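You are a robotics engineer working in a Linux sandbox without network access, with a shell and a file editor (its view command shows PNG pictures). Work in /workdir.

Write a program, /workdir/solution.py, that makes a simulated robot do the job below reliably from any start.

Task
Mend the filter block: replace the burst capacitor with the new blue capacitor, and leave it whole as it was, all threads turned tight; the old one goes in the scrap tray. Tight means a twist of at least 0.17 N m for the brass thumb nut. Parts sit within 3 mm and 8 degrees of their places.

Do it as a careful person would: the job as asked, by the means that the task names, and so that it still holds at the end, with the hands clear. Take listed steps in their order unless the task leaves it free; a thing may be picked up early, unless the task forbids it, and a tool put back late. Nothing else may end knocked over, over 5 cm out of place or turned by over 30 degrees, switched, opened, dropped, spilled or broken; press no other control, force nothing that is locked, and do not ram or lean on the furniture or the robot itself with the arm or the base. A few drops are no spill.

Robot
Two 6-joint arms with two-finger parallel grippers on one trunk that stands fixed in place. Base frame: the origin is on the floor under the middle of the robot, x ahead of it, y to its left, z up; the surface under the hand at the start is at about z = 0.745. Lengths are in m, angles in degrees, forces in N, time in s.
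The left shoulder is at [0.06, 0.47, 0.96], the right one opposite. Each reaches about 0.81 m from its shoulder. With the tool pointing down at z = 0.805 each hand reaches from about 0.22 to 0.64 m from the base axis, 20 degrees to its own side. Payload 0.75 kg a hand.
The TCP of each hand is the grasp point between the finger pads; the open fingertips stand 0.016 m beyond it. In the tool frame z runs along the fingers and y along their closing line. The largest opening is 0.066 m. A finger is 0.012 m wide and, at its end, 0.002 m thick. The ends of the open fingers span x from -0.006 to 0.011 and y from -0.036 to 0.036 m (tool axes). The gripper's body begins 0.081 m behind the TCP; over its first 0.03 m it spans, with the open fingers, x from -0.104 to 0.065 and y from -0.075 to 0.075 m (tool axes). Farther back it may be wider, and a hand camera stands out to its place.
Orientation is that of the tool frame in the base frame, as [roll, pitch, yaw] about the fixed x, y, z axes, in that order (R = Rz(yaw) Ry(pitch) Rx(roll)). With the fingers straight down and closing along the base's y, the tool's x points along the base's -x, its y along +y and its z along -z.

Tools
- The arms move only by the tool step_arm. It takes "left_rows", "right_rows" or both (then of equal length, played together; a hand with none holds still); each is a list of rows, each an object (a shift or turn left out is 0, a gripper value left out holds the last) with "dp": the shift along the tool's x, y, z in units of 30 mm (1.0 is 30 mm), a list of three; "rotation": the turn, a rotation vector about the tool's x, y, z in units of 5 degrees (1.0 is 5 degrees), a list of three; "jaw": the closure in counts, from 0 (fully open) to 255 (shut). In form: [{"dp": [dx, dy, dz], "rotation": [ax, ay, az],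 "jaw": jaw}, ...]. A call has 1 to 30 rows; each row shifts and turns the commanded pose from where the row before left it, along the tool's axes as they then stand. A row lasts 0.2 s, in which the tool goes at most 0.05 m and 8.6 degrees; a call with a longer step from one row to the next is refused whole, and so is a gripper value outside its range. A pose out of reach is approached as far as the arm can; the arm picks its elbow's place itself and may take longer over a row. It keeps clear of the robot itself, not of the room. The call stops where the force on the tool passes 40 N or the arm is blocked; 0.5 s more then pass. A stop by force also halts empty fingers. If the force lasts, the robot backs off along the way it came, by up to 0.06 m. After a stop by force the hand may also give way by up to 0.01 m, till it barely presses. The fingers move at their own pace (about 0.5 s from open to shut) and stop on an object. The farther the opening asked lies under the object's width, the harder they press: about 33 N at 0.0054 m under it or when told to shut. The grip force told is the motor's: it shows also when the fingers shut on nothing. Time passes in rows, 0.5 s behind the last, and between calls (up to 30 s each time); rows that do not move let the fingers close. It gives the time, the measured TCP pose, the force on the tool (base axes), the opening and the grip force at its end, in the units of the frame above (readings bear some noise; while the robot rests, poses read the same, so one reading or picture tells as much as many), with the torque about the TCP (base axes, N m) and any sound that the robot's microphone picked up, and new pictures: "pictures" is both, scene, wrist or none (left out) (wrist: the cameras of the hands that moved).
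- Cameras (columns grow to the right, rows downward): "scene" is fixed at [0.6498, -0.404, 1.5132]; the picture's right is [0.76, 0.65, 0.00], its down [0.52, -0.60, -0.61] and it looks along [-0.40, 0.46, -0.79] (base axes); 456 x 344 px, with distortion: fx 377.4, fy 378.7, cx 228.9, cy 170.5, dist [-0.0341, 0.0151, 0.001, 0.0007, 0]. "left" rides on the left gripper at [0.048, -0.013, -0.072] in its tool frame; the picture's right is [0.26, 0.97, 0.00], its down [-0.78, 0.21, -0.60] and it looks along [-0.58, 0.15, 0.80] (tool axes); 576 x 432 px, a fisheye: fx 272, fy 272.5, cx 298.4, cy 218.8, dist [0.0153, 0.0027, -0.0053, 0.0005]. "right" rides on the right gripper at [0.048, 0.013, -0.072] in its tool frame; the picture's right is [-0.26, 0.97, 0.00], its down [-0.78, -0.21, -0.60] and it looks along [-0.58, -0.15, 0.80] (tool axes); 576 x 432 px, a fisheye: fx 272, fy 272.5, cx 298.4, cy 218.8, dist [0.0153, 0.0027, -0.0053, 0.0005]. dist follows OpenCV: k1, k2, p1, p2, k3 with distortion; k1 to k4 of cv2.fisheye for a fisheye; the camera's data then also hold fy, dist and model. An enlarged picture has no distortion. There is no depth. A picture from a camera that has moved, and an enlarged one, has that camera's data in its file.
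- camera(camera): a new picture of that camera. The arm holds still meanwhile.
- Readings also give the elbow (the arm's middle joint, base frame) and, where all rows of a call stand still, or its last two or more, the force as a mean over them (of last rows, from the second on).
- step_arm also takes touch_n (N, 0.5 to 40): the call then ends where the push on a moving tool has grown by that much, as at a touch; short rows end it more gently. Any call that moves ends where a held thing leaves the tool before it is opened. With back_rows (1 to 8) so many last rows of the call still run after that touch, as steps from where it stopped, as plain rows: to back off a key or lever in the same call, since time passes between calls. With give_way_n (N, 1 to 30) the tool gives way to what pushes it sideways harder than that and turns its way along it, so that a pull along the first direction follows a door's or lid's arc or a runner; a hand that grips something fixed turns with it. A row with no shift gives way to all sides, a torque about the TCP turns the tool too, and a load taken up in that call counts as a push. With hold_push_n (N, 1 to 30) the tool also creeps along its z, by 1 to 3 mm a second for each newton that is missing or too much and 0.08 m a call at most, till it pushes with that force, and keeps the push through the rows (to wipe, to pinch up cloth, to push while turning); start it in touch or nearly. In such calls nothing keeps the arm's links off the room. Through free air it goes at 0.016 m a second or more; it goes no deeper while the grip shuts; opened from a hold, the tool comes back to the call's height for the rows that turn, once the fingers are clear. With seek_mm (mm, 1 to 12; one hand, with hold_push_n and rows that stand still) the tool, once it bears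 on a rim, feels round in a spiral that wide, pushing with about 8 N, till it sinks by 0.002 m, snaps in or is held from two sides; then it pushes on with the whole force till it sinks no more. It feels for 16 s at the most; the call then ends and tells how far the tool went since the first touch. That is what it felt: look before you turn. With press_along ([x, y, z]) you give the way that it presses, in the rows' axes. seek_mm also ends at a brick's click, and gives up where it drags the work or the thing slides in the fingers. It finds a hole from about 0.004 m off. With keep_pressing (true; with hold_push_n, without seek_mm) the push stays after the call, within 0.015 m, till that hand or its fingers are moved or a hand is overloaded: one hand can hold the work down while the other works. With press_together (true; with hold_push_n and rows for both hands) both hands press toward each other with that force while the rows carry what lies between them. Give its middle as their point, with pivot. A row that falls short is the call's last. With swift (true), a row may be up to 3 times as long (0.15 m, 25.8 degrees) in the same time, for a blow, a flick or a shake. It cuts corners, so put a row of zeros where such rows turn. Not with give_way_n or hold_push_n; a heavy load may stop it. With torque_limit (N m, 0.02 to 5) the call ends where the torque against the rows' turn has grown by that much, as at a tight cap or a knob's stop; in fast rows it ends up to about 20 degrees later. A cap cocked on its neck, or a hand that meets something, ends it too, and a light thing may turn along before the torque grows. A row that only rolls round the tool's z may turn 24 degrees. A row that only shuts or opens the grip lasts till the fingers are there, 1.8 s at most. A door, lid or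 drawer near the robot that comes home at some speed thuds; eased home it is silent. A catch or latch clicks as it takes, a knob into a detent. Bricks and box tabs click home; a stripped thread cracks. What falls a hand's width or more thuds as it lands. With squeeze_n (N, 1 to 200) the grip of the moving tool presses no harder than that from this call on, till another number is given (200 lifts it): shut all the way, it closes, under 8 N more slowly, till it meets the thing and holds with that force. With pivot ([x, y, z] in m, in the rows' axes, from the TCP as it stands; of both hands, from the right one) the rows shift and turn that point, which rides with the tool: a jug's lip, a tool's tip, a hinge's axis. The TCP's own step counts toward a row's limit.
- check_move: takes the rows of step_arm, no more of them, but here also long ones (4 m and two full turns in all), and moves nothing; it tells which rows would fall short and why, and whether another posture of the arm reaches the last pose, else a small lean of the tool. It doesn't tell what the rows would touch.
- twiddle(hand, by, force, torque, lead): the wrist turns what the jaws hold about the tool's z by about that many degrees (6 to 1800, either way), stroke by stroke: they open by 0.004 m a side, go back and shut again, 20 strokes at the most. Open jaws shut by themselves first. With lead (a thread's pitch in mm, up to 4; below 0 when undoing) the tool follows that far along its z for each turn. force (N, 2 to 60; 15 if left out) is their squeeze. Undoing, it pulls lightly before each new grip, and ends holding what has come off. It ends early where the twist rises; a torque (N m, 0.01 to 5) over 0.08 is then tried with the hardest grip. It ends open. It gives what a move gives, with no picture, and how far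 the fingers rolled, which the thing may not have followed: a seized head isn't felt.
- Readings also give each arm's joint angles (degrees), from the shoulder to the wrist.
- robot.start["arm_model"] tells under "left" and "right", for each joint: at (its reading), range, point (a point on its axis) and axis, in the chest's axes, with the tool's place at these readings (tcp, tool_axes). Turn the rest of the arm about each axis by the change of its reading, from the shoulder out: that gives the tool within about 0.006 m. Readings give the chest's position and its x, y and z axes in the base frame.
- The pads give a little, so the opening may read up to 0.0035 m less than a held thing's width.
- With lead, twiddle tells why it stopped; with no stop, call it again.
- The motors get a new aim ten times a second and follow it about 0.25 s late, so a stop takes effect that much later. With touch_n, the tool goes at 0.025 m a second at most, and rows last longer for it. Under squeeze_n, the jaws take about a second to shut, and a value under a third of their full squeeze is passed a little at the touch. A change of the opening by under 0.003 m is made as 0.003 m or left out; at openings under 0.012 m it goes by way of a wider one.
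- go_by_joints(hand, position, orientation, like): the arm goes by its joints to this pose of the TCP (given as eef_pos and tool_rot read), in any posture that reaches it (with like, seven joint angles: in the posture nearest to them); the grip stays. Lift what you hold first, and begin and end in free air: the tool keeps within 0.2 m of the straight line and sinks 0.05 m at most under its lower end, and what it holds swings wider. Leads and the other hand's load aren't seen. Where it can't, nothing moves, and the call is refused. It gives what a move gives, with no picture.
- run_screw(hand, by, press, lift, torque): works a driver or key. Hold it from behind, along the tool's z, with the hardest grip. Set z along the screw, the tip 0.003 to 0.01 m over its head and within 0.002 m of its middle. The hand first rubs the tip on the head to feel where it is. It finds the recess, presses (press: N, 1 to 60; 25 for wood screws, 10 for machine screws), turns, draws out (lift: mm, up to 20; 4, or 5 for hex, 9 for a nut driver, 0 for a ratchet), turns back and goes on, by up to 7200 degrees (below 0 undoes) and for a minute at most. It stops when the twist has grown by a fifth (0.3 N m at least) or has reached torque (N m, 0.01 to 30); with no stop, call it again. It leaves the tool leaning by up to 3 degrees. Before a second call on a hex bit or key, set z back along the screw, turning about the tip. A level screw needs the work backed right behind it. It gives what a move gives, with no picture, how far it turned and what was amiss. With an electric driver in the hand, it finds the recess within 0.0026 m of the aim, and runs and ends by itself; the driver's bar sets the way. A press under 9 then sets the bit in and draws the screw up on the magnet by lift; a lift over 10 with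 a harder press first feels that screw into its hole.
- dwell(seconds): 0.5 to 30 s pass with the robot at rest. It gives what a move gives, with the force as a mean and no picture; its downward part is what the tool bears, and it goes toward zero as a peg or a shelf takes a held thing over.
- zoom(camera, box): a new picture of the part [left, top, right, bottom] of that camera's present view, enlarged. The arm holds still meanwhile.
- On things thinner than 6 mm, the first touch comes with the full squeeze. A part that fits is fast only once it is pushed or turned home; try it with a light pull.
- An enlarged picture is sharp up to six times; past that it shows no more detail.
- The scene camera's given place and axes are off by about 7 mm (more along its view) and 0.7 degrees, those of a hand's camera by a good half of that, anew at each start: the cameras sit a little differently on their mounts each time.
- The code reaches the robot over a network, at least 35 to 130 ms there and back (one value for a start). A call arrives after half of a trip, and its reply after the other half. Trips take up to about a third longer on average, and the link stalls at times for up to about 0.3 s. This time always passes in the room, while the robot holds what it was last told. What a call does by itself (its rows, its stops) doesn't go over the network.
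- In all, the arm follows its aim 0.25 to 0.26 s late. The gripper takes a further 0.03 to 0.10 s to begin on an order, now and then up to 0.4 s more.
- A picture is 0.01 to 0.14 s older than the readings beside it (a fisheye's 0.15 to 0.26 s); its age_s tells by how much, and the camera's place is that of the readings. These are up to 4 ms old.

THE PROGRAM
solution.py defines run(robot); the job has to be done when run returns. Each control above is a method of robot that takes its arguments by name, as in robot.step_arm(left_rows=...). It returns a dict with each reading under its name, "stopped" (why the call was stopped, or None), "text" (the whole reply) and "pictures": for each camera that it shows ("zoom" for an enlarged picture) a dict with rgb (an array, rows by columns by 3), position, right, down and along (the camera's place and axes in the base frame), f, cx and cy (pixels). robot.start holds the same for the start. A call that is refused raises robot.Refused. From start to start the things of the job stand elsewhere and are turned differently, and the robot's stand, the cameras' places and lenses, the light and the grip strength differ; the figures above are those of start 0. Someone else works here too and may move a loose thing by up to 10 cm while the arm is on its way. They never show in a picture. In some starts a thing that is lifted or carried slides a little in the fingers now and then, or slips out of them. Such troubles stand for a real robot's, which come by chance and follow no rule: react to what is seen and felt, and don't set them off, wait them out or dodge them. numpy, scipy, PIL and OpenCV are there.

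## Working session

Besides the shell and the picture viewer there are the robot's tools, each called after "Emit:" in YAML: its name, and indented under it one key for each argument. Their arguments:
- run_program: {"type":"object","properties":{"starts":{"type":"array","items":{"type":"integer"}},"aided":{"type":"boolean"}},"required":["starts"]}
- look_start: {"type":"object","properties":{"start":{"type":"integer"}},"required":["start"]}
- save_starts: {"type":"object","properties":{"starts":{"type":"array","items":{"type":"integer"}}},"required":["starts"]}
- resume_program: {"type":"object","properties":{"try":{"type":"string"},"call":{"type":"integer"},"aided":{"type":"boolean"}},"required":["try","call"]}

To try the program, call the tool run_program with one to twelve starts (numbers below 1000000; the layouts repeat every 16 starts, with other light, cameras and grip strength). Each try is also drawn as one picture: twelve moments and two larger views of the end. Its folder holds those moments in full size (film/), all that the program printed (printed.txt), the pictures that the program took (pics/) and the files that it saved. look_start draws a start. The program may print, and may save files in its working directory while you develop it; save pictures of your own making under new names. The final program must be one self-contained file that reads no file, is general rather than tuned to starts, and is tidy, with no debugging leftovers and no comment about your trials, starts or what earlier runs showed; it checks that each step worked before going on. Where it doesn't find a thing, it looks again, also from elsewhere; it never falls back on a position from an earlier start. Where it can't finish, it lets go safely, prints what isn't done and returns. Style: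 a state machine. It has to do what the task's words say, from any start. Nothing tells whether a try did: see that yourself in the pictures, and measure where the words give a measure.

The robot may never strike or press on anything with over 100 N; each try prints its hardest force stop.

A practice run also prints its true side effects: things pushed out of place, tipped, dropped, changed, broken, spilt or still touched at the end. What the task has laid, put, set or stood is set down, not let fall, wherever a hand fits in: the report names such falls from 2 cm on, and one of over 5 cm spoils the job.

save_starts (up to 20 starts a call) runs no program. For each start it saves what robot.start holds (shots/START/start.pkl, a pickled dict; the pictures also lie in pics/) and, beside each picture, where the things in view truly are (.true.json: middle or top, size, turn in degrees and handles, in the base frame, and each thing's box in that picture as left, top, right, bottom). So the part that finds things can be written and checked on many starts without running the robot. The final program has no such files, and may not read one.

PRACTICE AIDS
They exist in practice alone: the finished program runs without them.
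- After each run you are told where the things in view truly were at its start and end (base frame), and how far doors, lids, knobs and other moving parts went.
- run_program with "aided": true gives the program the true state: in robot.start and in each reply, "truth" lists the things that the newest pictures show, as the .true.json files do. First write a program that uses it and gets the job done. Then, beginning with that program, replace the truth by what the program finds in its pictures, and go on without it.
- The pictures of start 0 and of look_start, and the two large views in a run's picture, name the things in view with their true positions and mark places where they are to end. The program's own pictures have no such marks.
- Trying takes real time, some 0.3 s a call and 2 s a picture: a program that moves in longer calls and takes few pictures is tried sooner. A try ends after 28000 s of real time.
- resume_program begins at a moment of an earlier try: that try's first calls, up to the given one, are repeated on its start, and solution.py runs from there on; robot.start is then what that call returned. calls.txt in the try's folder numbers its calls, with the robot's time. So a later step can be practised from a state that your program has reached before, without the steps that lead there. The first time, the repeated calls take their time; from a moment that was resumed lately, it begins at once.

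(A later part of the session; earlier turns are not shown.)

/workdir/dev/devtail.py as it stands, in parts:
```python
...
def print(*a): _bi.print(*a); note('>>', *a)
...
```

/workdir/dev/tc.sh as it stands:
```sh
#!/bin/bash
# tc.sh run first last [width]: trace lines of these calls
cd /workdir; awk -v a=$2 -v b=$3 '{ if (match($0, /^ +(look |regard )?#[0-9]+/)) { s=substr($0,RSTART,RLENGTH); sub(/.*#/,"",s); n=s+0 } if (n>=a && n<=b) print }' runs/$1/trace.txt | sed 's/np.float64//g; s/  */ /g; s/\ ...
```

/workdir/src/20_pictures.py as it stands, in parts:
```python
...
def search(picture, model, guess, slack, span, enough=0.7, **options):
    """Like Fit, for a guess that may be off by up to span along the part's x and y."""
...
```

View /tmp/m.png

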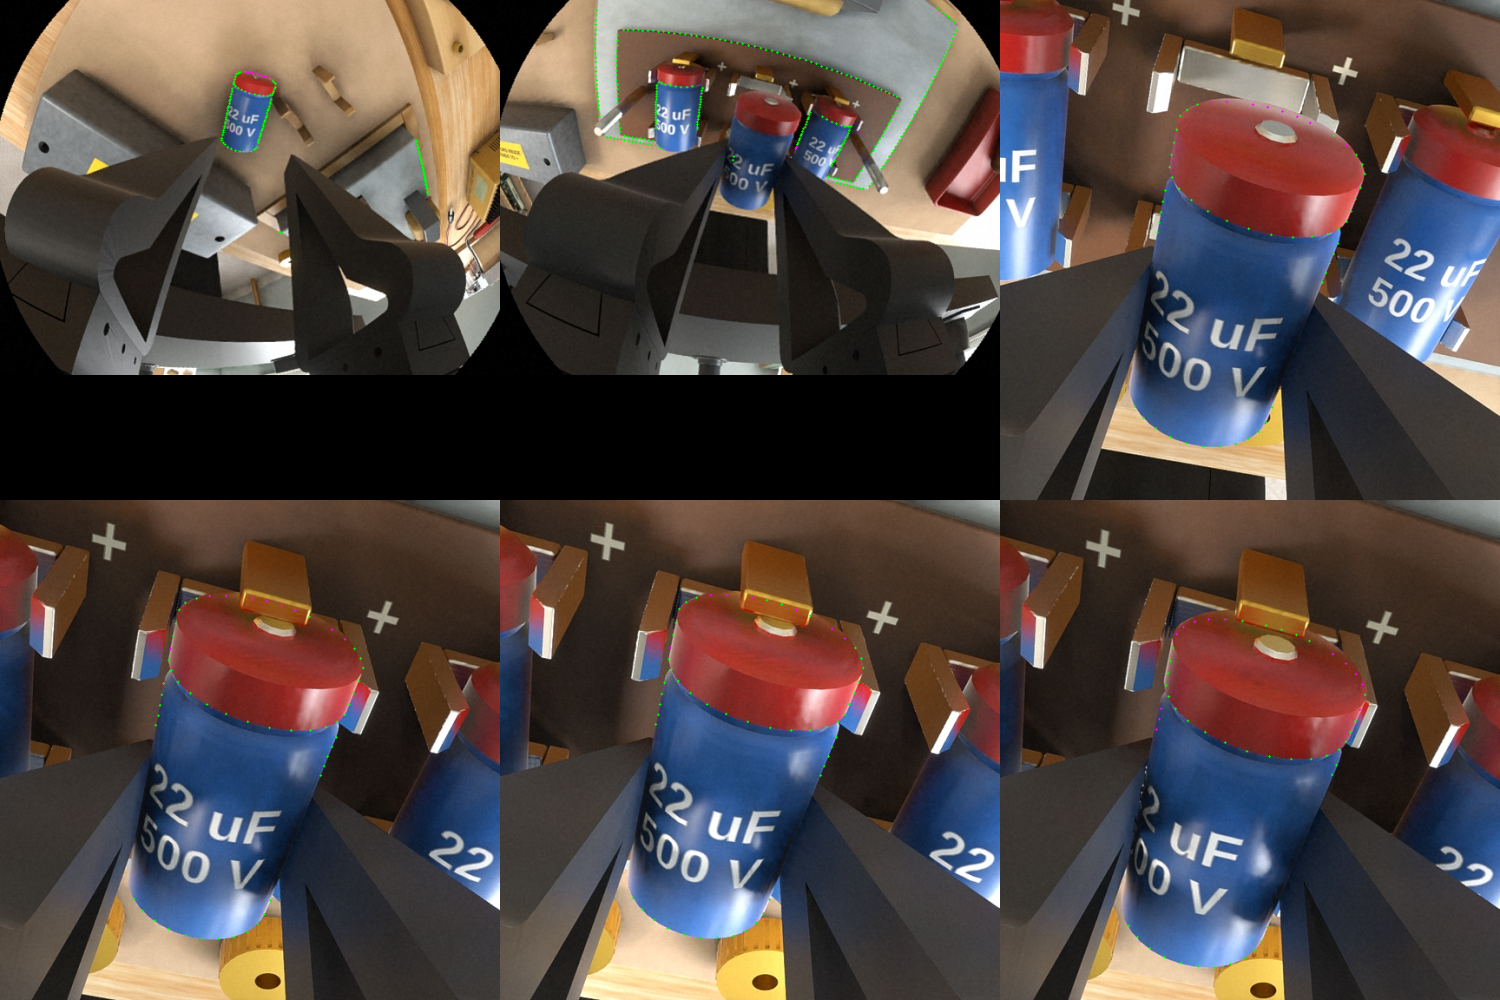

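```bash
cd /workdir && cat dev/devtail.py | head -120; dev/tc.sh 041_start82 216 281 200 | grep -v look
```

```text
# ================= dev only
import pickle as _pk, time as _tm, sys as _sys, types as _ty, traceback as _tb, builtins as _bi
np.set_printoptions(precision=2, suppress=True, linewidth=200)
LOG = []; FITS = []; PICS = []; BASE = 0; _OUT = open('trace.txt', 'w')
def note(*a): _bi.print(*a, file=_OUT, flush=True)
def print(*a): _bi.print(*a); note('>>', *a)
_call = Link.call
def _logged(self, name, **k):
    o = _call(self, name, **k); LOG.append((name, '', k, o))
    h = 'left' if 'left_rows' in k else 'right' if 'right_rows' in k else None
    if h and JOB:
        a = [a for a in JOB[0].arms if a.name == h][0]; P = a.pose
        opts = {n: v for n, v in k.items() if 'rows' not in n}
        snd = [l for l in o['text'].split('\n') if any(w in l.lower() for w in ('sound', 'heard', 'click', 'thud', 'crack', 'micro'))]
        note(f"  #{BASE + len(LOG)} t={o['time']:.0f} {h[0]} {_sys._getframe(2).f_code.co_name}/{_who()} n={len(k[h + '_rows'])} {' '.join(f'{n[:5]}={v}' for n, v in opts.items() if n != 'press_along')} p={P[:3,3].round(1)} tilt={np.degrees(P[:2,2]).round(1)} j={a.joints[5]:.0f} sp={a.span(P):.0f} F={o[h+'_ft_force']} tw={a.twist:.2f} gap={a.gap:.1f} {str(o['stopped'] or '')[-60:] if 'hold' in str(opts) else str(o['stopped'] or '')[:17]} {o.get('heard', '')}")
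    return o
def _who():
    f = _sys._getframe(2)
    while f and not isinstance(f.f_locals.get('self'), Bench): f = f.f_back
    return f.f_code.co_name if f else ''
Link.call = _logged
JOB = []
_init = Fit.__init__
def _fit(self, picture, *a, **k):
    _init(self, picture, *a, **k)
    self.n = len(LOG) - 1
    if hasattr(self, 'edges'): FITS.append((len(LOG) - 1, _who(), picture.project(apply(inv(picture.camera) @ self.pose, self.edges.points)).astype(np.float32), self.good, self.share, self.spread))
Fit.__init__ = _fit
def _best():
    c = [f for f in FITS if f[0] == len(LOG) - 1 and f[1] == _sys._getframe(1).f_code.co_name[1:]]
    return f'share {max(f[4] for f in c):.2f} of {len(c)}' if c else 'no fit'
ORG = [None]
def _rel(o):
    for x in o.get('truth', []):
        if x['name'] == 'filter block' and 'centre' in x: ORG[0] = 1000 * np.array(x['centre']) - [28, 0, -25]
    return JOB[0].link.origin[:3, 3] if ORG[0] is None else ORG[0]
def _list(o, words):
    org = _rel(o)
    return ' '.join(f"<{x['name'][:7]} {(1000 * np.array(x['centre']) - org).round().astype(int).tolist()} {x.get('yaw')} {x.get('tilt')}>" for x in o.get('truth', []) if any(w in x['name'] for w in words.split(',')) and 'centre' in x and not ('blue' in x['name'] and abs(abs(1000 * x['centre'][1] - org[1]) - 38) < 2 and abs(x['centre'][2] - .797) < .0015))
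def truth(word):
    for n, t, k, o in LOG[::-1]:
        if o.get('pictures'): return _list(o, word)
def _word(p): return {'Nut': 'nut', 'Cover': 'cover', 'Tray': 'tray'}.get(type(p).__name__, 'burst' if 'burst' in p.name else 'blue cap')
import io as _io
CASES = []
class _Slim(_pk.Pickler):
    def persistent_id(s, o):
        if isinstance(o, np.ndarray) and o.size > 20000: return o.shape
        if JOB and o is JOB[0].link.robot: return 'robot'
def _case(kind, *args):
    _mod(); f = _io.BytesIO(); _Slim(f).dump((JOB[0], args)); CASES.append((kind, len(LOG), f.getvalue()))
_l0 = Bench.look
def _look(self, arm, *a):
    _case('look', arm, *a); p = _l0(self, arm, *a); PICS.append((len(LOG) - 1, p.camera, p.tool, p.gap)); note(f'    look #{BASE + len(LOG)} {_best()} spread {p.spread:.2f} err {arm.error}'); return p
Bench.look = _look
_r0 = Bench.recognise
def _recognise(self, part, picture):
    _case('recognise', part, picture.camera, picture.tool, picture.gap, picture.spread); ok = _r0(self, part, picture); note(f'    recognise {part.name} {ok} {_best()}', '' if part.pose is None else f'{part.pose[:3,3]} yaw {heading(part.pose):.0f} lean {lean(part.pose):.1f}', truth(_word(part))); return ok
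Bench.recognise = _recognise
_x0 = Bench.examine
def _examine(self, part, arm, at):
    _case('examine', part, arm, at); t = _tm.process_time(); ok = _x0(self, part, arm, at)
    note(f'    examine #{BASE + len(LOG)} {part.name} at {at[:3,3].round()} {ok} {_best()} {_tm.process_time() - t:.0f}s', f'{apply(part.pose, part.middle)} axis {part.pose[:3, 0 if isinstance(part, Capacitor) else 2]}' if ok else '', truth(_word(part))); return ok
Bench.examine = _examine
_g0 = Bench.regard
def _regard(self, part):
    _case('regard', part); b = part.held; ok = _g0(self, part); PICS.append((len(LOG) - 1, part.arm.pose @ part.arm.mount, part.arm.pose, part.arm.gap))
    note(f'    regard #{BASE + len(LOG)} {part.name} {ok} {_best()} held {part.held[:3,3]} change {difference(part.held, b)} place {part.place[:3,3]}', truth(_word(part))); return ok
Bench.regard = _regard
def _mod():
    if getattr(_sys.modules.get(__name__), 'Job', None) is Job: return
    m = _ty.ModuleType(__name__); m.__dict__.update(globals()); _sys.modules[__name__] = m
def snap(name):
    _mod(); job = JOB[0]; link = job.link
    r, link.robot = link.robot, None
    try: _pk.dump(job, open(f'snap_{BASE + len(LOG)}.pkl', 'wb'))
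    finally: link.robot = r
    note(f'== {name} at call {BASE + len(LOG)}')
def restore(robot, run, base):
    global BASE
    import glob
    BASE = base; _mod()
    job = _pk.load(open(sorted(glob.glob(f'/workdir/runs/{run}*/snap_{base}.pkl'), key=len)[0], 'rb'))
    job.link.robot = robot; JOB[:] = [job]; job.link.readings = robot.start if "left_eef_pos" in robot.start else job.link.readings
    return job
def dump():
    _pk.dump(CASES, open('cases.pkl', 'wb'))
    _pk.dump(LOG, open('log.pkl', 'wb')); _pk.dump(FITS, open('fits.pkl', 'wb')); _pk.dump(PICS, open('pics.pkl', 'wb'))
def _wrap_state(name):
    f = getattr(Job, name)
    def g(self): snap(name); return f(self)
    g.__name__ = name; setattr(Job, name, g)
for _n in ('get_ready undo_nut put_aside inspect scrap_old check_tray seat_new seat_cover seat_nut tighten_nut recover give_up finish').split():
    if hasattr(Job, _n): _wrap_state(_n)
def run(robot):
    t = _tm.time()
    try:
        JOB[:] = [Job(robot)]; JOB[0].run()
    except Exception:
        note(_tb.format_exc()); raise
    finally:
        dump(); note('real', _tm.time() - t, 'cpu', _tm.process_time())
def tr(word): return _list(JOB[0].link.call('camera', camera='scene'), word)
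def resume(robot, run, base, f):
    J = restore(robot, run, base)
    try: f(J)
    except Exception: note(_tb.format_exc())
    finally: dump()
 #216 l back_off n=13 p=[-8.6 2.6 46.6] tilt=[-7. 0.3] j=-127 sp=562 F=[0.4, 0.7, -2.1] tw=-0.04 gap=20.0 
== seat_new at call 216
 #217 l cross n=4 p=[-7.7 -2.4 15.7] tilt=[-6.2 -0.6] j=-127 sp=557 F=[-1.0, -0.2, 1.0] tw=-0.01 gap=20.0 
 regard #219 new capacitor True share 0.75 of 1 held [8.52 0.28 3.24] place [-0.21 -2. 10.82] <blue ca [1, -3, 11] -90.0 41>
 #220 l line_up n=3 p=[-10. 1.1 2.1] tilt=[-6.9 0.5] j=-127 sp=557 F=[-1.9, 3.1, 0.9] tw=-0.02 gap=20.0 
 #221 l line_up n=3 p=[-8.4 0.6 4.2] tilt=[-6.5 0.6] j=-127 sp=558 F=[-3.5, 5.6, 0.2] tw=-0.05 gap=20.0 
 regard #223 new capacitor True share 0.71 of 1 held [8.57 0.27 3.18] place [-0.56 0.43 -0.24] <blue ca [1, 0, 0] -90.0 39>
 #224 l insert n=25 touch=4 p=[-9.2 -1.2 -6.6] tilt=[-6.6 0.6] j=-127 sp=558 F=[-0.8, 2.0, -1.2] tw=0.01 gap=20.0 STOP 11 
 regard #225 new capacitor True share 0.71 of 1 held [8.55 0.28 3.19] place [-1.05 -1.4 -10.76] <blue ca [0, -2, -11] -90.0 39>
 #226 l press/seat_new n=10 hold_=15 p=[-8.1 -2.2 -8.1] tilt=[-6.3 -0. ] j=-127 sp=557 F=[-2.4, 4.3, 16.4] tw=-0.01 gap=20.0 
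 #227 l seat_new n=8 touch=0.5 p=[-8.2 -2. -6.8] tilt=[-6.6 0.4] j=-127 sp=559 F=[-4.2, 4.9, -0.2] tw=-0.01 gap=20.0 STOP 1 
 #228 l press/seat_new n=10 hold_=24 p=[-7.7 -2.3 -11.4] tilt=[-7.2 0.8] j=-127 sp=561 F=[-11.6, 18.3, 24.2] tw=-0.03 gap=18.7 
 #229 l seat_new n=8 touch=0.5 p=[-7.9 -1.9 -11.2] tilt=[-7.3 0.9] j=-127 sp=561 F=[1.2, -1.0, 4.4] tw=0.11 gap=18.7 STOP 1 
 regard #230 new capacitor True share 0.68 of 1 held [8.01 0.24 0.23] place [0.04 -2.05 -12.46] <blue ca [1, -3, -12] -88.0 53>
>> seat_new: the new capacitor does not snap into its clips
== recover at call 230
 #232 l back_off n=13 p=[-8.2 -0.3 46.5] tilt=[-7.6 1.6] j=-127 sp=570 F=[0.3, -0.2, -2.2] tw=-0.06 gap=18.7 
== seat_new at call 232
 #233 l cross n=5 p=[-5.9 -2.5 13.5] tilt=[-5.8 -0.6] j=-127 sp=558 F=[1.1, -1.1, 0.7] tw=0.08 gap=18.7 
 regard #235 new capacitor True share 0.80 of 1 held [8. 0.26 0.18] place [1.01 -1.9 11.69] <blue ca [2, -3, 12] -90.0 55>
 #236 l line_up n=3 p=[-7.9 -0.2 2.7] tilt=[-6.3 -0. ] j=-128 sp=557 F=[1.0, -0.4, 1.3] tw=0.06 gap=18.7 
 regard #238 new capacitor True share 0.72 of 1 held [8.08 0.26 0.14] place [0.09 -0.28 2.1 ] <blue ca [0, -1, 1] -90.0 54>
 #239 l insert n=25 touch=4 p=[-8.1 0.3 -10.4] tilt=[-6.1 -0.1] j=-128 sp=555 F=[1.2, -1.9, 2.0] tw=-0.04 gap=18.7 STOP 12 
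 regard #240 new capacitor True share 0.66 of 5 held [7.99 0.28 0.23] place [-0.21 -0.01 -11.46] <blue ca [0, -1, -12] -90.0 54>
 #241 l press/seat_new n=10 hold_=15 p=[-7.9 0. -10.6] tilt=[-6. -0.3] j=-128 sp=554 F=[-3.8, 7.0, 16.2] tw=-0.09 gap=18.5 
 #242 l seat_new n=8 touch=0.5 p=[-8. 0.2 -10.5] tilt=[-6. -0.3] j=-128 sp=554 F=[-0.2, 0.4, 3.6] tw=-0.05 gap=18.5 STOP 1 
 #243 l press/seat_new n=10 hold_=24 p=[-7.6 -0.3 -10.9] tilt=[-5.8 -0.7] j=-128 sp=553 F=[-8.3, 12.7, 24.3] tw=-0.09 gap=18.5 
 #244 l seat_new n=8 touch=0.5 p=[-7.8 0.1 -10.7] tilt=[-5.9 -0.6] j=-128 sp=553 F=[0.1, 0.3, 4.9] tw=-0.04 gap=18.5 STOP 1 
 regard #245 new capacitor True share 0.65 of 5 held [8. 0.29 0.21] place [0.1 -0.23 -11.72] <blue ca [1, 0, -12] -90.0 55>
>> seat_new: the new capacitor does not snap into its clips
== recover at call 245
 #247 l back_off n=13 p=[-8.8 2.4 45.4] tilt=[-6.2 0. ] j=-128 sp=561 F=[0.2, 0.9, -2.2] tw=-0.03 gap=18.5 
== seat_new at call 247
 #248 l cross n=5 p=[-5.4 -3. 14.6] tilt=[-5.7 -0.9] j=-127 sp=557 F=[0.5, -0.8, 0.3] tw=-0.01 gap=18.5 
 regard #250 new capacitor True share 0.73 of 1 held [8.01 0.28 0.14] place [1.12 -2.14 12.61] <blue ca [2, -2, 13] -90.0 55>
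 #251 l line_up n=3 p=[-10.6 2.6 -0.5] tilt=[-6.9 0.8] j=-127 sp=557 F=[-2.2, 3.7, 0.3] tw=-0.01 gap=18.5 
 #252 l line_up n=3 p=[-6.9 -1.6 1.5] tilt=[-6.1 -0.1] j=-127 sp=558 F=[-3.7, 5.3, 1.0] tw=0.06 gap=18.5 
 #253 l line_up n=3 p=[-7.2 0. 1.4] tilt=[-6.1 0.3] j=-128 sp=558 F=[-1.2, 1.4, -0.5] tw=0.02 gap=18.5 
 #254 l line_up n=3 p=[-7.9 0.8 1.3] tilt=[-6.3 0.5] j=-128 sp=558 F=[-2.8, 5.5, 0.0] tw=-0.03 gap=18.5 
 regard #256 new capacitor True share 0.68 of 1 held [8.05 0.29 0.11] place [0.33 0.55 0.21] <blue ca [1, 0, 1] -90.0 54>
 #257 l insert n=25 touch=4 p=[-7.7 -0.8 -11.2] tilt=[-6.2 -0. ] j=-128 sp=556 F=[0.2, -0.7, 3.1] tw=-0.01 gap=18.5 STOP 13 
 regard #258 new capacitor True share 0.65 of 5 held [8.03 0.29 0.13] place [0.24 -1.16 -12.19] <blue ca [1, -1, -12] -90.0 54>
 #259 l press/seat_new n=10 hold_=15 p=[-7.6 -1.8 -11.6] tilt=[-6. -0.4] j=-128 sp=556 F=[-3.2, 5.4, 14.4] tw=-0.02 gap=18.5 
 #260 l seat_new n=8 touch=0.5 p=[-7.7 -1.7 -11.5] tilt=[-6.1 -0.4] j=-128 sp=556 F=[-0.3, -1.0, 3.6] tw=0.07 gap=18.5 STOP 1 
 #261 l press/seat_new n=10 hold_=24 p=[-7.4 -2. -11.8] tilt=[-5.8 -0.8] j=-128 sp=554 F=[-7.7, 13.1, 24.7] tw=-0.11 gap=18.5 
 #262 l seat_new n=8 touch=0.5 p=[-7.6 -1.7 -11.6] tilt=[-5.9 -0.8] j=-128 sp=554 F=[0.6, -0.3, 4.3] tw=0.07 gap=18.5 STOP 1 
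 regard #263 new capacitor True share 0.68 of 1 held [8.01 0.29 0.08] place [0.34 -2.05 -12.5 ] <blue ca [1, -2, -12] -90.0 55>
>> seat_new: the new capacitor does not snap into its clips
== recover at call 263
 #265 l back_off n=13 p=[-8.3 0.4 46.2] tilt=[-6.2 -0.2] j=-127 sp=562 F=[0.4, 0.2, -2.3] tw=-0.05 gap=18.5 
== seat_new at call 265
 #266 l cross n=5 p=[-6.2 -2.8 14.7] tilt=[-5.7 -0.9] j=-127 sp=557 F=[1.1, -0.3, 1.2] tw=-0.01 gap=18.5 
 regard #268 new capacitor True share 0.65 of 1 held [8. 0.29 0.04] place [0.06 -1.74 12.88] <blue ca [1, -2, 13] -90.0 55>
 #269 l line_up n=3 p=[-9.5 2.7 -1.1] tilt=[-6.5 0.8] j=-127 sp=557 F=[-2.7, 3.5, 1.7] tw=0.05 gap=18.5 
 #270 l line_up n=3 p=[-7.6 -0.8 1.2] tilt=[-6.2 0.1] j=-127 sp=558 F=[-2.4, 3.7, -0.8] tw=0.04 gap=18.5 
 #271 l line_up n=3 p=[-7.4 -1.2 1.1] tilt=[-6.1 -0. ] j=-127 sp=558 F=[-0.6, 1.0, -0.2] tw=-0.03 gap=18.5 
 #272 l line_up n=3 p=[-8.6 0.5 1. ] tilt=[-6.4 0.5] j=-127 sp=558 F=[-0.7, 2.1, -0.7] tw=-0.05 gap=18.5 
 regard #274 new capacitor True share 0.68 of 1 held [8.02 0.3 0.03] place [-0.38 0.17 0.1 ] <blue ca [1, 0, 0] -90.0 54>
 #275 l insert n=25 touch=4 p=[-8. -0. -10.8] tilt=[-6.1 0.4] j=-127 sp=557 F=[0.9, -0.7, 0.4] tw=-0.00 gap=18.5 STOP 13 
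 regard #276 new capacitor True share 0.61 of 5 held [7.96 0.31 0.09] place [-0.13 -0.32 -11.73] <blue ca [1, -1, -11] -90.0 54>
 #277 l press/seat_new n=10 hold_=15 p=[-7.6 -1.1 -11.2] tilt=[-6. 0.1] j=-127 sp=557 F=[-4.6, 6.5, 16.3] tw=-0.00 gap=18.5 
 #278 l seat_new n=8 touch=0.5 p=[-7.8 -0.9 -10.9] tilt=[-6. 0.1] j=-127 sp=557 F=[-2.5, 1.7, 0.4] tw=-0.02 gap=18.5 STOP 1 
 #279 l press/seat_new n=10 hold_=24 p=[-7.3 -2.2 -11.5] tilt=[-5.8 -0.2] j=-128 sp=557 F=[-8.2, 13.1, 25.2] tw=-0.10 gap=18.5 
 #280 l seat_new n=8 touch=0.5 p=[-7.5 -1.9 -11.3] tilt=[-5.9 -0.3] j=-128 sp=556 F=[-0.1, 0.8, 4.0] tw=0.10 gap=18.5 STOP 1 
 regard #281 new capacitor True share 0.65 of 5 held [7.99 0.3 -0. ] place [0.44 -2.21 -12.11] <blue ca [1, -2, -12] -90.0 54>
>> seat_new: the new capacitor does not snap into its clips
== give_up at call 281
```

```bash
cd /workdir && cat > dev/t42.py <<'E'
import glob,re,sys
for d in sorted(glob.glob('/workdir/runs/0[34][0-9]_*')):
    if int(d.split('/')[-1][:3])<35: continue
    try: L=open(d+'/trace.txt').read().split('\n')
    except: continue
    on=False; out=[]; last=''
    for i,l in enumerate(L):
        if l.startswith('== '): on = l.startswith('== seat_new')
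        if not on: continue
        if '/insert' in l and 'touch=4' in l:
            r=[x for x in L[i+1:i+8] if 'regard' in x]
            p=re.search(r'p=\[([^\]]*)\]',l).group(1).split()
            pre=[x for x in L[:i] if 'regard' in x][-1]
            out.append(' | pre '+re.search(r'place \[([^\]]*)\]',pre).group(1).replace('  ',' ')+' held '+re.search(r'held \[([^\]]*)\]',pre).group(1).replace('  ',' ')+' -> '+(re.search(r'place \[([^\]]*)\]',r[0]).group(1).replace('  ',' ') if r else ''))
        m=re.search(r'hold_=(\d+)',l)
        if m: out.append(' P'+m.group(1)+('s' if 'seek' in l else '')+('!' if 'snap' in l else ''))
    print(d.split('/')[-1],''.join(out)[:260])
E
python3 dev/t42.py
```

```text
035_start18 
035_start21  | pre  0.05 -0.64 -0.29 held  1.36 0.2 11.91 ->  0.55 -1.26 -21.1  P15!
035_start22  | pre 0.5 0.41 1.38 held 4.33 0.01 7.29 ->  0.21 -0.88 -13.82 P15!
035_start23  | pre -1.21 0.72 -3.25 held  2.22 -0.05 9.56 ->  -0.23  0.89 -20.  P5 P5s
035_start24  | pre 0.34 0.16 0.18 held 2.4 0.1 6.87 ->  0.97 -0.96 -13.32 P15!
035_start26 
035_start27  | pre -0.1 -0.17 -2.04 held 2.23 0.24 8.19 ->  0.48  0.11 -16.89 P15!
035_start29  | pre  1.32 -0.73 0.85 held 2.02 0.24 9.28 ->  -0.2  0.78 -20.15 P5 P15!
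035_start30  | pre -0.57 0.46 -1.59 held 3.69 0.27 7.98 ->  -0.09 -0.02 -20.65 P15!
035_start31  | pre -0.57 0.02 1.02 held 2.5 0.24 8.1  ->  -0.31 -0.01 -20.51 P15!
035_start33  | pre -0.61 0.03 -1.8  held 2.76 0.01 9.17 ->  -0.66 -1.58 -11.18 P15 P24!
035_start49  | pre -0.02 -0.27 -2.02 held 2.47 0.28 8.6  ->  0.73 -1.98 -11.55 P15 P24!
036_start49 
037_start49 
038_start18 
038_start22  | pre -0.36 -0.48 0.25 held 4.31 0.  9.39 ->  -0.49 -0.24 -14.15 P15!
038_start23  | pre  0.81 -0.18 -0.36 held  2.94 -0.01 9.49 ->  0.1  0.28 -18.05 P15!
038_start26  | pre -0.57 0.74 -0.38 held  3.18 0.18 10.  ->  -0.53  0.31 -20.85 P15!
038_start57  | pre  0.51 -0.43 1.49 held 2.71 0.07 7.68 ->  0.23 -0.94 -11.65 P15 P24!
038_start58  | pre  0.16 -0.28 -0.7  held 2.66 0.16 6.96 ->  0.71 -0.18 -20.27 P15!
038_start59  | pre -0.21 -0.12 0.93 held 2.68 0.19 7.4  ->  0.21  0.37 -20.74 P15!
038_start60  | pre -0.68 0.46 -0.13 held 3.96 0.12 8.44 ->  0.2  0.13 -21.17 P15!
038_start61  | pre -0.54 0.11 0.45 held 2.54 0.15 8.45 ->  0.52 -0.21 -12.49 P15!
038_start62  | pre -0.23 -0.23 0.12 held  2.5  0.11 10.19 ->  0.05 -0.55 -21.43 P5 P5s P15!
038_start63  | pre -0.71 -0.71 -0.37 held  2.5 -0.02 12.42 ->  -1.06 -0.32 -19.94 P15!
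038_start65  | pre -0.41 0.88 -0.04 held 2.92 0.25 9.17 ->  0.04  0.04 -20.92 P15!
039_start18  | pre  0.18 0.4 -0.69 held 2.98 0.14 8.  ->  0.66 -2.28 -21.82 P15!
039_start66 
039_start67 
039_start68  | pre  0.24 -0.65 1.31 held 1.86 0.18 8.62 ->  -0.36  1.33 -19.77 P15!
039_start69 
039_start71 
039_start72 
039_start73 
039_start74 
039_start75  | pre  0.85 -0.56 0.54 held 1.02 0.11 9.4  ->  0.16 -0.32 -21.42 P15!
039_start76 
039_start77  | pre  0.32 0.37 -0.18 held 2.81 0.03 8.86 ->  -1.08 -0.14 -20.49 P15!
040_start66  | pre 0.8 0.5 1.16 held 1.15 0.09 6.45 ->  -0.95 -0.34 -21.18 P5 P5s P15!
040_start67 
040_start68 
040_start71  | pre  0.54 -0.34 -0.11 held  2.07 -0.19 8.33 ->  0.64  0.89 -19.89 P15!
040_start72  | pre  0.62 -0.28 2.2  held 2.65 0.09 7.67 ->  0.39  0.29 -20.56 P15!
040_start74 
040_start76  | pre 0.1 0.36 1.46 held 3.68 0.19 9.29 ->  0.1  1.02 -21.11 P15!
040_start77  | pre -0.14 0.06 -0.04 held 2.2 0.02 8.52 ->  -0.23 -0.01 -15.04 P5 P15 P24!
040_start78 
040_start79  | pre 0.37 0.21 1.31 held 3.13 0.04 9.41 ->  0.24  0.18 -20.81 P15!
040_start80 
040_start81 
041_start82  | pre 0.75 0.53 0.34 held 9.67 0.23 8.15 ->  0.7  -0.39 -16.63 P15 P24 | pre -0.38 0.14 -2.12 held 9.6 0.27 8.05 ->  0.06 -2.44 -11.12 P15 P24 | pre -0.56 0.43 -0.24 held 8.57 0.27 3.18 ->  -1.05 -1.4 -10.76 P15 P24 | pre  0.09 -0.28 2.1  held 8.08 0.26 0.14 
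041_start83  | pre -0.15 0.29 -1.24 held  2.32 0.05 10.15 ->  -0.44  0.78 -21.03 P15!
041_start84  | pre  0.73 -0.5  0.4  held 3.27 0.02 6.99 ->  1.27  0.44 -20.17 P15!
041_start85  | pre -0.04 -0.09 -0.64 held 2.57 0.18 7.76 ->  0.27 -0.97 -13.9  P15!
041_start86  | pre -0.37 -0.41 -1.2  held 2.03 0.02 7.58 ->  -0.69 -0.39 -14.68 P15!
041_start87  | pre  0.38 -0.08 -1.03 held 2.15 0.11 9.74 ->  1.38 -1.7 -18.98 P15!
041_start88  | pre  0.16 0.48 -0.57 held 1.44 0.27 7.92 ->  -0.03 -0.51 -20.46 P15!
041_start89  | pre -0.34 -0.13 -1.53 held 1.84 0.09 7.47 ->  0.4  -2.15 -10.99 P15 P24!
041_start90  | pre -0.82 -0.64 -1.44 held 0.89 0.05 9.39 ->  0.62  0.22 -20.9  P15!
041_start91  | pre -0.46 -0.46 -0.43 held 1.88 0.13 8.37 ->  -0.45 -0.16 -20.52 P15!
041_start92  | pre -0.62 0.12 0.67 held 2.13 0.24 6.77 ->  1.33 -1.  -10.99 P15 P24!
041_start93  | pre -0.4 -0.41 0.97 held 2.36 0.13 7.91 ->  -1.1  0.79 -19.7  P15!
```

```bash
cd /workdir && dev/tc.sh 041_start84 100 110 190; echo; dev/tc.sh 041_start86 46 64 190;  echo; dev/tc.sh 041_start86 234 246 190
```

```text
 #100 r comes_off n=9 touch=6 p=[-1. -66. 43.7] tilt=[-0.8 -0.6] j=-161 sp=539 F=[0.5, -0.4, -3.2] tw=-0.02 gap=22.0 
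== put_aside at call 100
 #101 r cross n=1 p=[-1.2 -66.6 53.1] tilt=[-0.8 -0.6] j=-161 sp=540 F=[0.1, 1.6, -2.3] tw=-0.05 gap=23.2 
 #102 r cross n=26 p=[-1.1 -65.7 55.1] tilt=[-0.8 -0.4] j=-160 sp=541 F=[1.9, 1.9, -0.3] tw=0.03 gap=0.0 STOP 1 
>> put_aside: the right hand was stopped: STOP 1 (right hand): the held thing left the tool; the commanded pose is now the measured one
== recover at call 102
 #104 r cross n=30 p=[-31.9 -115.4 130.4] tilt=[-0. -0.1] j=46 sp=505 F=[2.8, 3.0, -0.6] tw=0.02 gap=66.0 
 #105 r cross n=2 p=[-32. -115.7 130.1] tilt=[-0. -0.1] j=46 sp=505 F=[3.4, 3.6, 0.0] tw=0.05 gap=66.0 
 look #106 share 0.98 of 1 spread 0.79 err [0.64 -8.27 0.75 0.4 1.93 0.21]
 examine #107 right nut at [-1. -66. 0.] False share 0.31 of 64 1s <brass t [-76, 21, -56] 173.0 0> <brass t [-76, -206, -49] -112.0 90>
 examine #108 right nut at [-76. -208. -61.] True share 0.81 of 31 1s [-75.9 -205.16 -45.67] axis [-0.93 0.38 0.02] <brass t [-76, 21, -56] 173.0 0> <brass t [-76, -206, -49] -112.0 90>
 recognise right nut True no fit [-70.81 -207.23 -45.78] yaw 151 lean 88.9 <brass t [-76, 21, -56] 173.0 0> <brass t [-76, -206, -49] -112.0 90>
== put_aside at call 108
 #109 r cross n=6 p=[-86.5 -198.8 57.4] tilt=[17.3 -6.8] j=93 sp=364 F=[0.9, 1.9, -0.1] tw=0.02 gap=66.0 
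 #110 r cross n=4 p=[-92.5 -199.9 6.5] tilt=[17.1 -7.1] j=100 sp=350 F=[1.0, 1.0, 0.8] tw=0.01 gap=38.1 

 #46 l roll/undo_nut n=10 torqu=0.15 p=[0.9 63.9 24.6] tilt=[-0.9 0.1] j=160 sp=536 F=[0.9, -1.2, 4.3] tw=-0.06 gap=22.1 
 #47 l comes_off n=9 touch=6 p=[1.3 66.7 37.8] tilt=[-1. 0.3] j=160 sp=537 F=[-0.2, -0.6, -1.7] tw=-0.04 gap=0.0 STOP 6 
== put_aside at call 47
 #48 l cross n=1 p=[0.3 67.6 48.4] tilt=[-1.4 0.9] j=160 sp=540 F=[0.3, 0.2, -2.0] tw=0.02 gap=0.0 
 #49 l cross n=22 p=[-20.5 159.3 54.7] tilt=[0.7 -0.7] j=8 sp=457 F=[3.1, -3.3, -0.1] tw=0.04 gap=0.0 
 #50 l cross n=6 p=[-23.3 159.6 -16.3] tilt=[-0.1 -0.1] j=8 sp=446 F=[0.3, -1.1, 1.1] tw=0.01 gap=0.0 
>> put_aside: the left nut is not in the fingers
== recover at call 50
 #52 l back_off n=14 p=[-24.9 160.3 51.5] tilt=[-0.4 0.2] j=7 sp=457 F=[-0.2, -0.6, -1.6] tw=0.03 gap=0.0 
 #53 l cross n=7 p=[-30.3 115. 128.9] tilt=[-0.2 0.2] j=42 sp=506 F=[-2.3, 3.0, -1.0] tw=-0.08 gap=65.7 
 look #54 share 0.98 of 1 spread 0.73 err [6.95 -11.07 1.98 -0.97 -0.54 2.27]
 recognise left nut True share 0.81 of 6 [2.74 62.9 0.43] yaw 0 lean 0.0 <brass t [0, 64, 11] -40.0 0> <brass t [0, -64, 5] -90.0 0>
== undo_nut at call 54
 #55 l cross n=6 p=[2.6 64.9 55.6] tilt=[0.1 -0.1] j=44 sp=539 F=[-3.2, 2.9, 0.1] tw=-0.07 gap=38.0 
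 look #56 share 0.99 of 1 spread 0.26 err [7.45 -10.87 1.31 -1.13 -0.52 2.26]
 #57 l cross n=3 p=[-0.2 62.4 41.9] tilt=[0.4 -0.3] j=44 sp=535 F=[0.4, -0.3, 1.2] tw=-0.06 gap=38.0 
 look #58 share 0.99 of 1 spread 0.27 err [7.34 -11.03 1.26 -1.12 -0.49 2.31]
 #59 l roll/reach_round n=9 p=[-0.4 63. 40. ] tilt=[-0. -0.] j=-159 sp=535 F=[-2.0, 1.9, 0.9] tw=0.06 gap=38.0 
 #60 l enclose n=7 touch=8 p=[0.8 62.2 27.2] tilt=[0.2 -0.2] j=-160 sp=534 F=[-0.5, 0.8, 0.7] tw=0.06 gap=38.0 
 #61 l enclose n=2 touch=8 p=[0.2 64.3 24.8] tilt=[0.1 0.2] j=-159 sp=533 F=[0.7, -0.5, 0.4] tw=-0.02 gap=38.0 
 #62 l grip/take n=1 squee=200 p=[0.2 64.7 24.4] tilt=[0. 0.1] j=-159 sp=532 F=[-0.3, -1.2, 2.6] tw=-0.04 gap=22.1 
 #63 l roll/undo_nut n=30 torqu=0.15 p=[1.2 63.9 24.2] tilt=[0.5 -0.2] j=-151 sp=532 F=[0.2, 0.0, -4.0] tw=0.06 gap=22.4 STOP 3 
 #64 l comes_off n=9 touch=6 p=[-0.4 65.7 38. ] tilt=[-0.2 0.3] j=-151 sp=535 F=[-0.3, -0.2, -1.5] tw=0.01 gap=22.4 
== put_aside at call 64

 look #234 share 0.14 of 5 spread inf err [6.94 -11.14 1.15 -1.08 -0.53 2.42]
 recognise left nut True share 0.86 of 1 [-20.74 158.74 -62.75] yaw -30 lean 0.2 <brass t [-21, 160, -56] 124.0 0> <brass t [-80, -22, -56] 143.0 0>
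 #235 l enclose n=8 touch=8 p=[-18.9 157.3 -41.5] tilt=[0.3 -0.1] j=8 sp=448 F=[0.6, -0.3, 0.9] tw=-0.04 gap=38.0 
 #236 l enclose n=2 touch=8 p=[-20.2 158.1 -42.6] tilt=[0.3 -0.1] j=8 sp=447 F=[2.8, -2.0, -0.9] tw=-0.02 gap=38.0 
 #237 l grip/take n=1 squee=200 p=[-20.7 158.7 -42.3] tilt=[0.2 -0.1] j=8 sp=446 F=[2.2, -1.5, 0.3] tw=-0.06 gap=22.1 
 #238 l lift n=9 p=[-21.4 158.8 -19.4] tilt=[0.3 -0.1] j=8 sp=447 F=[0.6, -0.7, -1.8] tw=0.03 gap=0.0 STOP 9 
>> seat_nut: the left nut is not in the fingers
== recover at call 238
 #240 l back_off n=15 p=[-23.4 160.3 50.4] tilt=[-0.2 0.3] j=8 sp=457 F=[-1.0, 0.0, -1.4] tw=0.02 gap=0.0 
 #241 l cross n=7 p=[-30.2 116.1 128.3] tilt=[0.2 0. ] j=42 sp=503 F=[-2.9, 2.8, -0.7] tw=-0.07 gap=65.3 
 look #242 share 0.98 of 1 spread 0.74 err [7.22 -10.4 1.69 -1.03 -0.57 2.37]
 examine #243 left nut at [-22. 159. -61.] True share 0.92 of 1 0s [-24.62 157.9 -56.18] axis [-0.01 -0. 1. ] <brass t [-25, 157, -56] 127.0 0> <brass t [-80, -22, -56] 143.0 0>
 recognise left nut True no fit [-24.59 157.91 -61.68] yaw -30 lean 0.3 <brass t [-25, 157, -56] 127.0 0> <brass t [-80, -22, -56] 143.0 0>
== seat_nut at call 243
 #244 l cross n=5 p=[-22.5 155.9 55.6] tilt=[0.3 -0.5] j=9 sp=459 F=[0.0, -0.9, 0.7] tw=0.03 gap=65.3 
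 #245 l cross n=4 p=[-25.3 158.6 5.3] tilt=[-0.1 0. ] j=8 sp=448 F=[0.9, -0.6, 1.2] tw=0.05 gap=37.6 
 look #246 no fit spread inf err [6.94 -11.14 1.15 -1.08 -0.53 2.42]
 recognise left nut True share 0.97 of 1 [-23.9 155.49 -64.08] yaw -30 lean 0.2 <brass t [-25, 157, -56] 127.0 0> <brass t [-80, -22, -56] 143.0 0>
```

```bash
cd /workdir && dev/tc.sh 041_start88 122 150 190; echo; dev/tc.sh 041_start93 46 70 190
```

```text
 look #122 share 0.98 of 1 spread 0.15 err [-2.27 -13.59 -1.23 1.17 -2.23 -2.74]
 #123 l enclose n=3 p=[0.7 -1.3 21.3] tilt=[-0. -0.2] j=-34 sp=549 F=[0.3, -0.7, 1.2] tw=0.03 gap=66.0 
 #124 l enclose n=9 touch=8 p=[-0.2 -2.7 -1. ] tilt=[-0.2 0. ] j=-34 sp=548 F=[0.2, -0.3, 1.0] tw=0.04 gap=66.0 
 #125 l grip/take n=1 squee=200 p=[-0.3 -2.6 -1.6] tilt=[-0.2 0. ] j=-34 sp=547 F=[2.2, -1.2, 6.6] tw=0.05 gap=57.3 
 #126 l lift n=14 p=[-1.7 -0.5 20.4] tilt=[-0.4 0.4] j=-34 sp=549 F=[0.6, 0.5, -2.4] tw=-0.02 gap=0.0 STOP 11 
>> put_aside: the cover is not in the fingers
== recover at call 126
 #128 l back_off n=7 p=[-2.4 0.9 46.5] tilt=[-0.7 0.8] j=-34 sp=554 F=[0.0, 0.6, -1.6] tw=-0.01 gap=0.0 
== put_aside at call 128
 #129 l cross n=1 p=[-0.2 0. 51.5] tilt=[-1.2 1.7] j=-34 sp=555 F=[0.3, -0.7, -1.4] tw=-0.03 gap=0.0 
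 #130 l cross n=16 p=[-29.8 1. 132.7] tilt=[0.2 0.2] j=59 sp=553 F=[-0.5, 0.9, -1.5] tw=-0.02 gap=66.0 
 look #131 share 0.99 of 1 spread 1.32 err [-0.41 -14.2 -1.33 2.05 -1.93 -2.33]
 recognise cover True share 0.80 of 1 [-0.85 1.01 -0.07] yaw 0 lean 0.3 <grey fi [-1, 1, -18] -90.0 0>
 #132 l cross n=15 p=[-0.3 -3.2 48.2] tilt=[0.4 -0.1] j=-34 sp=553 F=[-3.6, 4.6, -0.7] tw=0.04 gap=66.0 
 look #133 share 0.96 of 1 spread 1.63 err [-1.93 -13.91 -1.19 1.27 -2.19 -2.67]
 recognise cover True share 0.77 of 22 [-0.76 0.87 0.24] yaw -0 lean 0.3 <grey fi [-1, 1, -18] -90.0 0>
 #134 l cross n=3 p=[-1.8 -1.4 25.6] tilt=[0.2 0.1] j=-34 sp=549 F=[1.0, -0.6, 1.6] tw=0.05 gap=66.0 
 look #135 share 0.96 of 1 spread 0.82 err [-1.99 -13.79 -1.29 1.24 -2.24 -2.69]
 recognise cover True share 0.77 of 27 [-0.75 0.76 -0.06] yaw -0 lean 0.2 <grey fi [-1, 1, -18] -90.0 0>
 #136 l enclose n=3 p=[-0.3 -0.6 20.2] tilt=[0.2 0.5] j=-34 sp=549 F=[-1.0, 0.7, 0.9] tw=-0.04 gap=66.0 
 #137 l enclose n=8 touch=8 p=[0.2 -2.3 0.1] tilt=[0.1 0.4] j=-34 sp=548 F=[-0.2, -1.0, 1.9] tw=0.03 gap=66.0 
 #138 l grip/take n=1 squee=200 p=[0.2 -2.8 -0.3] tilt=[0.1 0.1] j=-34 sp=547 F=[2.5, -3.0, 8.9] tw=0.02 gap=57.3 
 #139 l lift n=14 p=[-1.6 1.5 25.9] tilt=[-0.3 0.8] j=-34 sp=549 F=[-0.3, 0.2, -3.1] tw=-0.00 gap=57.3 
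 #140 l lift n=4 p=[-1.5 1.6 33.9] tilt=[-0.3 0.8] j=-34 sp=550 F=[-0.1, 0.3, -3.0] tw=-0.05 gap=57.3 
 #141 l cross n=2 p=[-1.4 1.9 63.8] tilt=[-1.1 1.7] j=-34 sp=555 F=[0.8, 0.4, -3.2] tw=-0.00 gap=57.3 
 #142 l cross n=13 p=[-24.8 139.5 74.8] tilt=[0.3 -0.5] j=-44 sp=433 F=[-2.0, 0.9, 0.7] tw=0.01 gap=0.0 STOP 9 
>> put_aside: the left hand was stopped: STOP 9 (left hand): the held thing left the tool; the commanded pose is now the measured one
== recover at call 142
== put_aside at call 143
 #144 l cross n=15 p=[-30.2 116.7 128.1] tilt=[0.1 0.3] j=50 sp=466 F=[0.3, 0.5, -1.5] tw=-0.01 gap=66.0 
 look #145 share 0.87 of 1 spread 1.24 err [0.72 -13.43 -0.29 2.26 -1.42 -2.91]
 examine #146 cover at [-25. 142. -25.] False share 0.28 of 15 1s <grey fi [-9, 100, -15] -90.0 21>
 examine #147 cover at [-2. 124. -25.] True share 0.88 of 2 0s [-9.4 107.24 1.27] axis [-0.06 0.35 0.93] <grey fi [-9, 100, -15] -90.0 21>
 recognise cover True no fit [-9.4 107.24 1.27] yaw 1 lean 20.9 <grey fi [-9, 100, -15] -90.0 21>
 #148 l cross n=17 p=[-11.6 113.9 49.1] tilt=[3.1 -14.6] j=-53 sp=409 F=[0.4, 0.5, 1.7] tw=0.04 gap=66.0 
 look #149 share 0.92 of 1 spread 3.48 err [-3.03 -15.45 -0.21 1.88 -1.72 -3.19]
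 examine #150 cover at [-9. 107. -18.] True share 0.97 of 1 0s [-9.63 105.31 2.89] axis [-0.04 0.35 0.94] <grey fi [-9, 100, -15] -90.0 21>
 recognise cover True no fit [-9.63 105.31 2.89] yaw 1 lean 20.6 <grey fi [-9, 100, -15] -90.0 21>

 #46 l roll/undo_nut n=10 torqu=0.15 p=[-0.1 63.5 26. ] tilt=[-0.6 0.6] j=160 sp=531 F=[-0.5, 1.4, 0.4] tw=-0.07 gap=22.0 
 #47 l comes_off n=9 touch=6 p=[-1.9 65.1 44.7] tilt=[-0.8 0.7] j=160 sp=533 F=[1.6, -0.8, -2.4] tw=-0.04 gap=22.0 
== put_aside at call 47
 #48 l cross n=1 p=[-2.6 64.5 52.4] tilt=[-0.7 0.7] j=160 sp=534 F=[0.1, -0.1, -1.7] tw=0.00 gap=22.0 
 #49 l cross n=21 p=[37.8 228.7 53.4] tilt=[0.1 -1. ] j=-4 sp=462 F=[2.4, -1.6, -0.9] tw=0.04 gap=22.0 
 #50 l cross n=6 p=[38.7 231. -2.9] tilt=[0.2 -0.1] j=-4 sp=452 F=[1.1, 0.0, 0.6] tw=0.00 gap=0.0 STOP 4 thud
>> put_aside: the left hand was stopped: STOP 4 (left hand): the held thing left the tool; the commanded pose is now the measured one
== recover at call 50
 #52 l back_off n=12 p=[37.6 231.3 49.7] tilt=[-0.2 0.2] j=-4 sp=462 F=[0.0, 0.4, -1.6] tw=0.05 gap=0.0 
 #53 l cross n=7 p=[68.8 230.1 128.8] tilt=[0.1 -0.1] j=23 sp=511 F=[-2.5, 1.8, -0.3] tw=-0.03 gap=66.0 
 look #54 share 0.87 of 1 spread 1.44 err [1.84 -11.24 2.72 -1.24 2.06 2.75]
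 recognise left nut True share 0.94 of 1 [40.4 229.47 -62.53] yaw -30 lean 0.2 <brass t [40, 228, -56] 173.0 0> <brass t [1, -64, 5] -90.0 0>
== put_aside at call 54
 #55 l cross n=5 p=[43.6 228.2 54.2] tilt=[0.1 -0.1] j=-4 sp=468 F=[-0.6, 0.2, 1.6] tw=0.04 gap=66.0 
 #56 l cross n=4 p=[40. 229.4 4.3] tilt=[0.1 0.1] j=-4 sp=456 F=[0.1, -0.1, 1.4] tw=0.01 gap=38.0 
 look #57 share 0.92 of 1 spread 3.11 err [1.73 -11.17 1.55 -0.62 2.17 3.89]
 recognise left nut True share 0.97 of 1 [40.89 227.99 -62.97] yaw -30 lean 0.1 <brass t [40, 228, -56] 173.0 0> <brass t [1, -64, 5] -90.0 0>
 #58 l cross n=3 p=[40.2 228. -19.9] tilt=[-0.1 -0.2] j=-4 sp=452 F=[-0.9, 0.0, 1.1] tw=0.02 gap=38.0 
 look #59 no fit spread inf err [1.73 -11.17 1.55 -0.62 2.17 3.89]
 recognise left nut True share 0.91 of 1 [40.65 227.39 -61.86] yaw -30 lean 0.1 <brass t [40, 228, -56] 173.0 0> <brass t [1, -64, 5] -90.0 0>
 #60 l enclose n=9 touch=8 p=[41.8 228.4 -41.5] tilt=[0.1 0.1] j=-4 sp=452 F=[0.6, 1.3, 1.2] tw=0.02 gap=38.0 
 #61 l grip/take n=1 squee=200 p=[41. 228.3 -42.1] tilt=[0.1 0.1] j=-4 sp=451 F=[1.3, -0.1, 4.8] tw=0.02 gap=22.0 
 #62 l lift n=9 p=[40.3 229.1 -24.5] tilt=[-0.1 0.4] j=-4 sp=452 F=[-0.1, -0.4, -2.1] tw=0.02 gap=0.0 STOP 8 
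>> put_aside: the left nut is not in the fingers
== recover at call 62
 #64 l back_off n=16 p=[38.6 229.7 49.5] tilt=[-0.4 0.5] j=-4 sp=463 F=[0.0, -0.9, -1.6] tw=0.01 gap=0.0 
 #65 l cross n=7 p=[69.8 229.4 129.5] tilt=[-0.2 0.1] j=24 sp=513 F=[-3.8, 1.6, 0.1] tw=-0.05 gap=66.0 
 look #66 share 0.86 of 1 spread 1.44 err [2.03 -11.35 2.25 -1.31 2.05 2.65]
 recognise left nut True share 0.97 of 1 [39.63 231.97 -62.41] yaw -30 lean 0.2 <brass t [39, 231, -56] 173.0 0> <brass t [1, -64, 5] -90.0 0>
== put_aside at call 66
 #67 l cross n=5 p=[41.9 232.8 53.9] tilt=[0.3 -0. ] j=-5 sp=462 F=[0.3, 0.9, 0.5] tw=0.07 gap=66.0 
 #68 l cross n=4 p=[40.3 231.9 4.5] tilt=[0. -0.3] j=-6 sp=452 F=[1.0, -0.1, 1.3] tw=0.01 gap=38.0 
 look #69 share 0.91 of 1 spread 3.14 err [2.11 -11.76 1.61 -0.65 2.08 3.74]
 recognise left nut True share 0.97 of 1 [40.31 230.18 -63.08] yaw -30 lean 0.1 <brass t [39, 231, -56] 173.0 0> <brass t [1, -64, 5] -90.0 0>
 #70 l cross n=3 p=[40.6 230.1 -19.5] tilt=[-0. -0.1] j=-5 sp=452 F=[0.7, 0.0, 1.4] tw=-0.02 gap=38.0 
```

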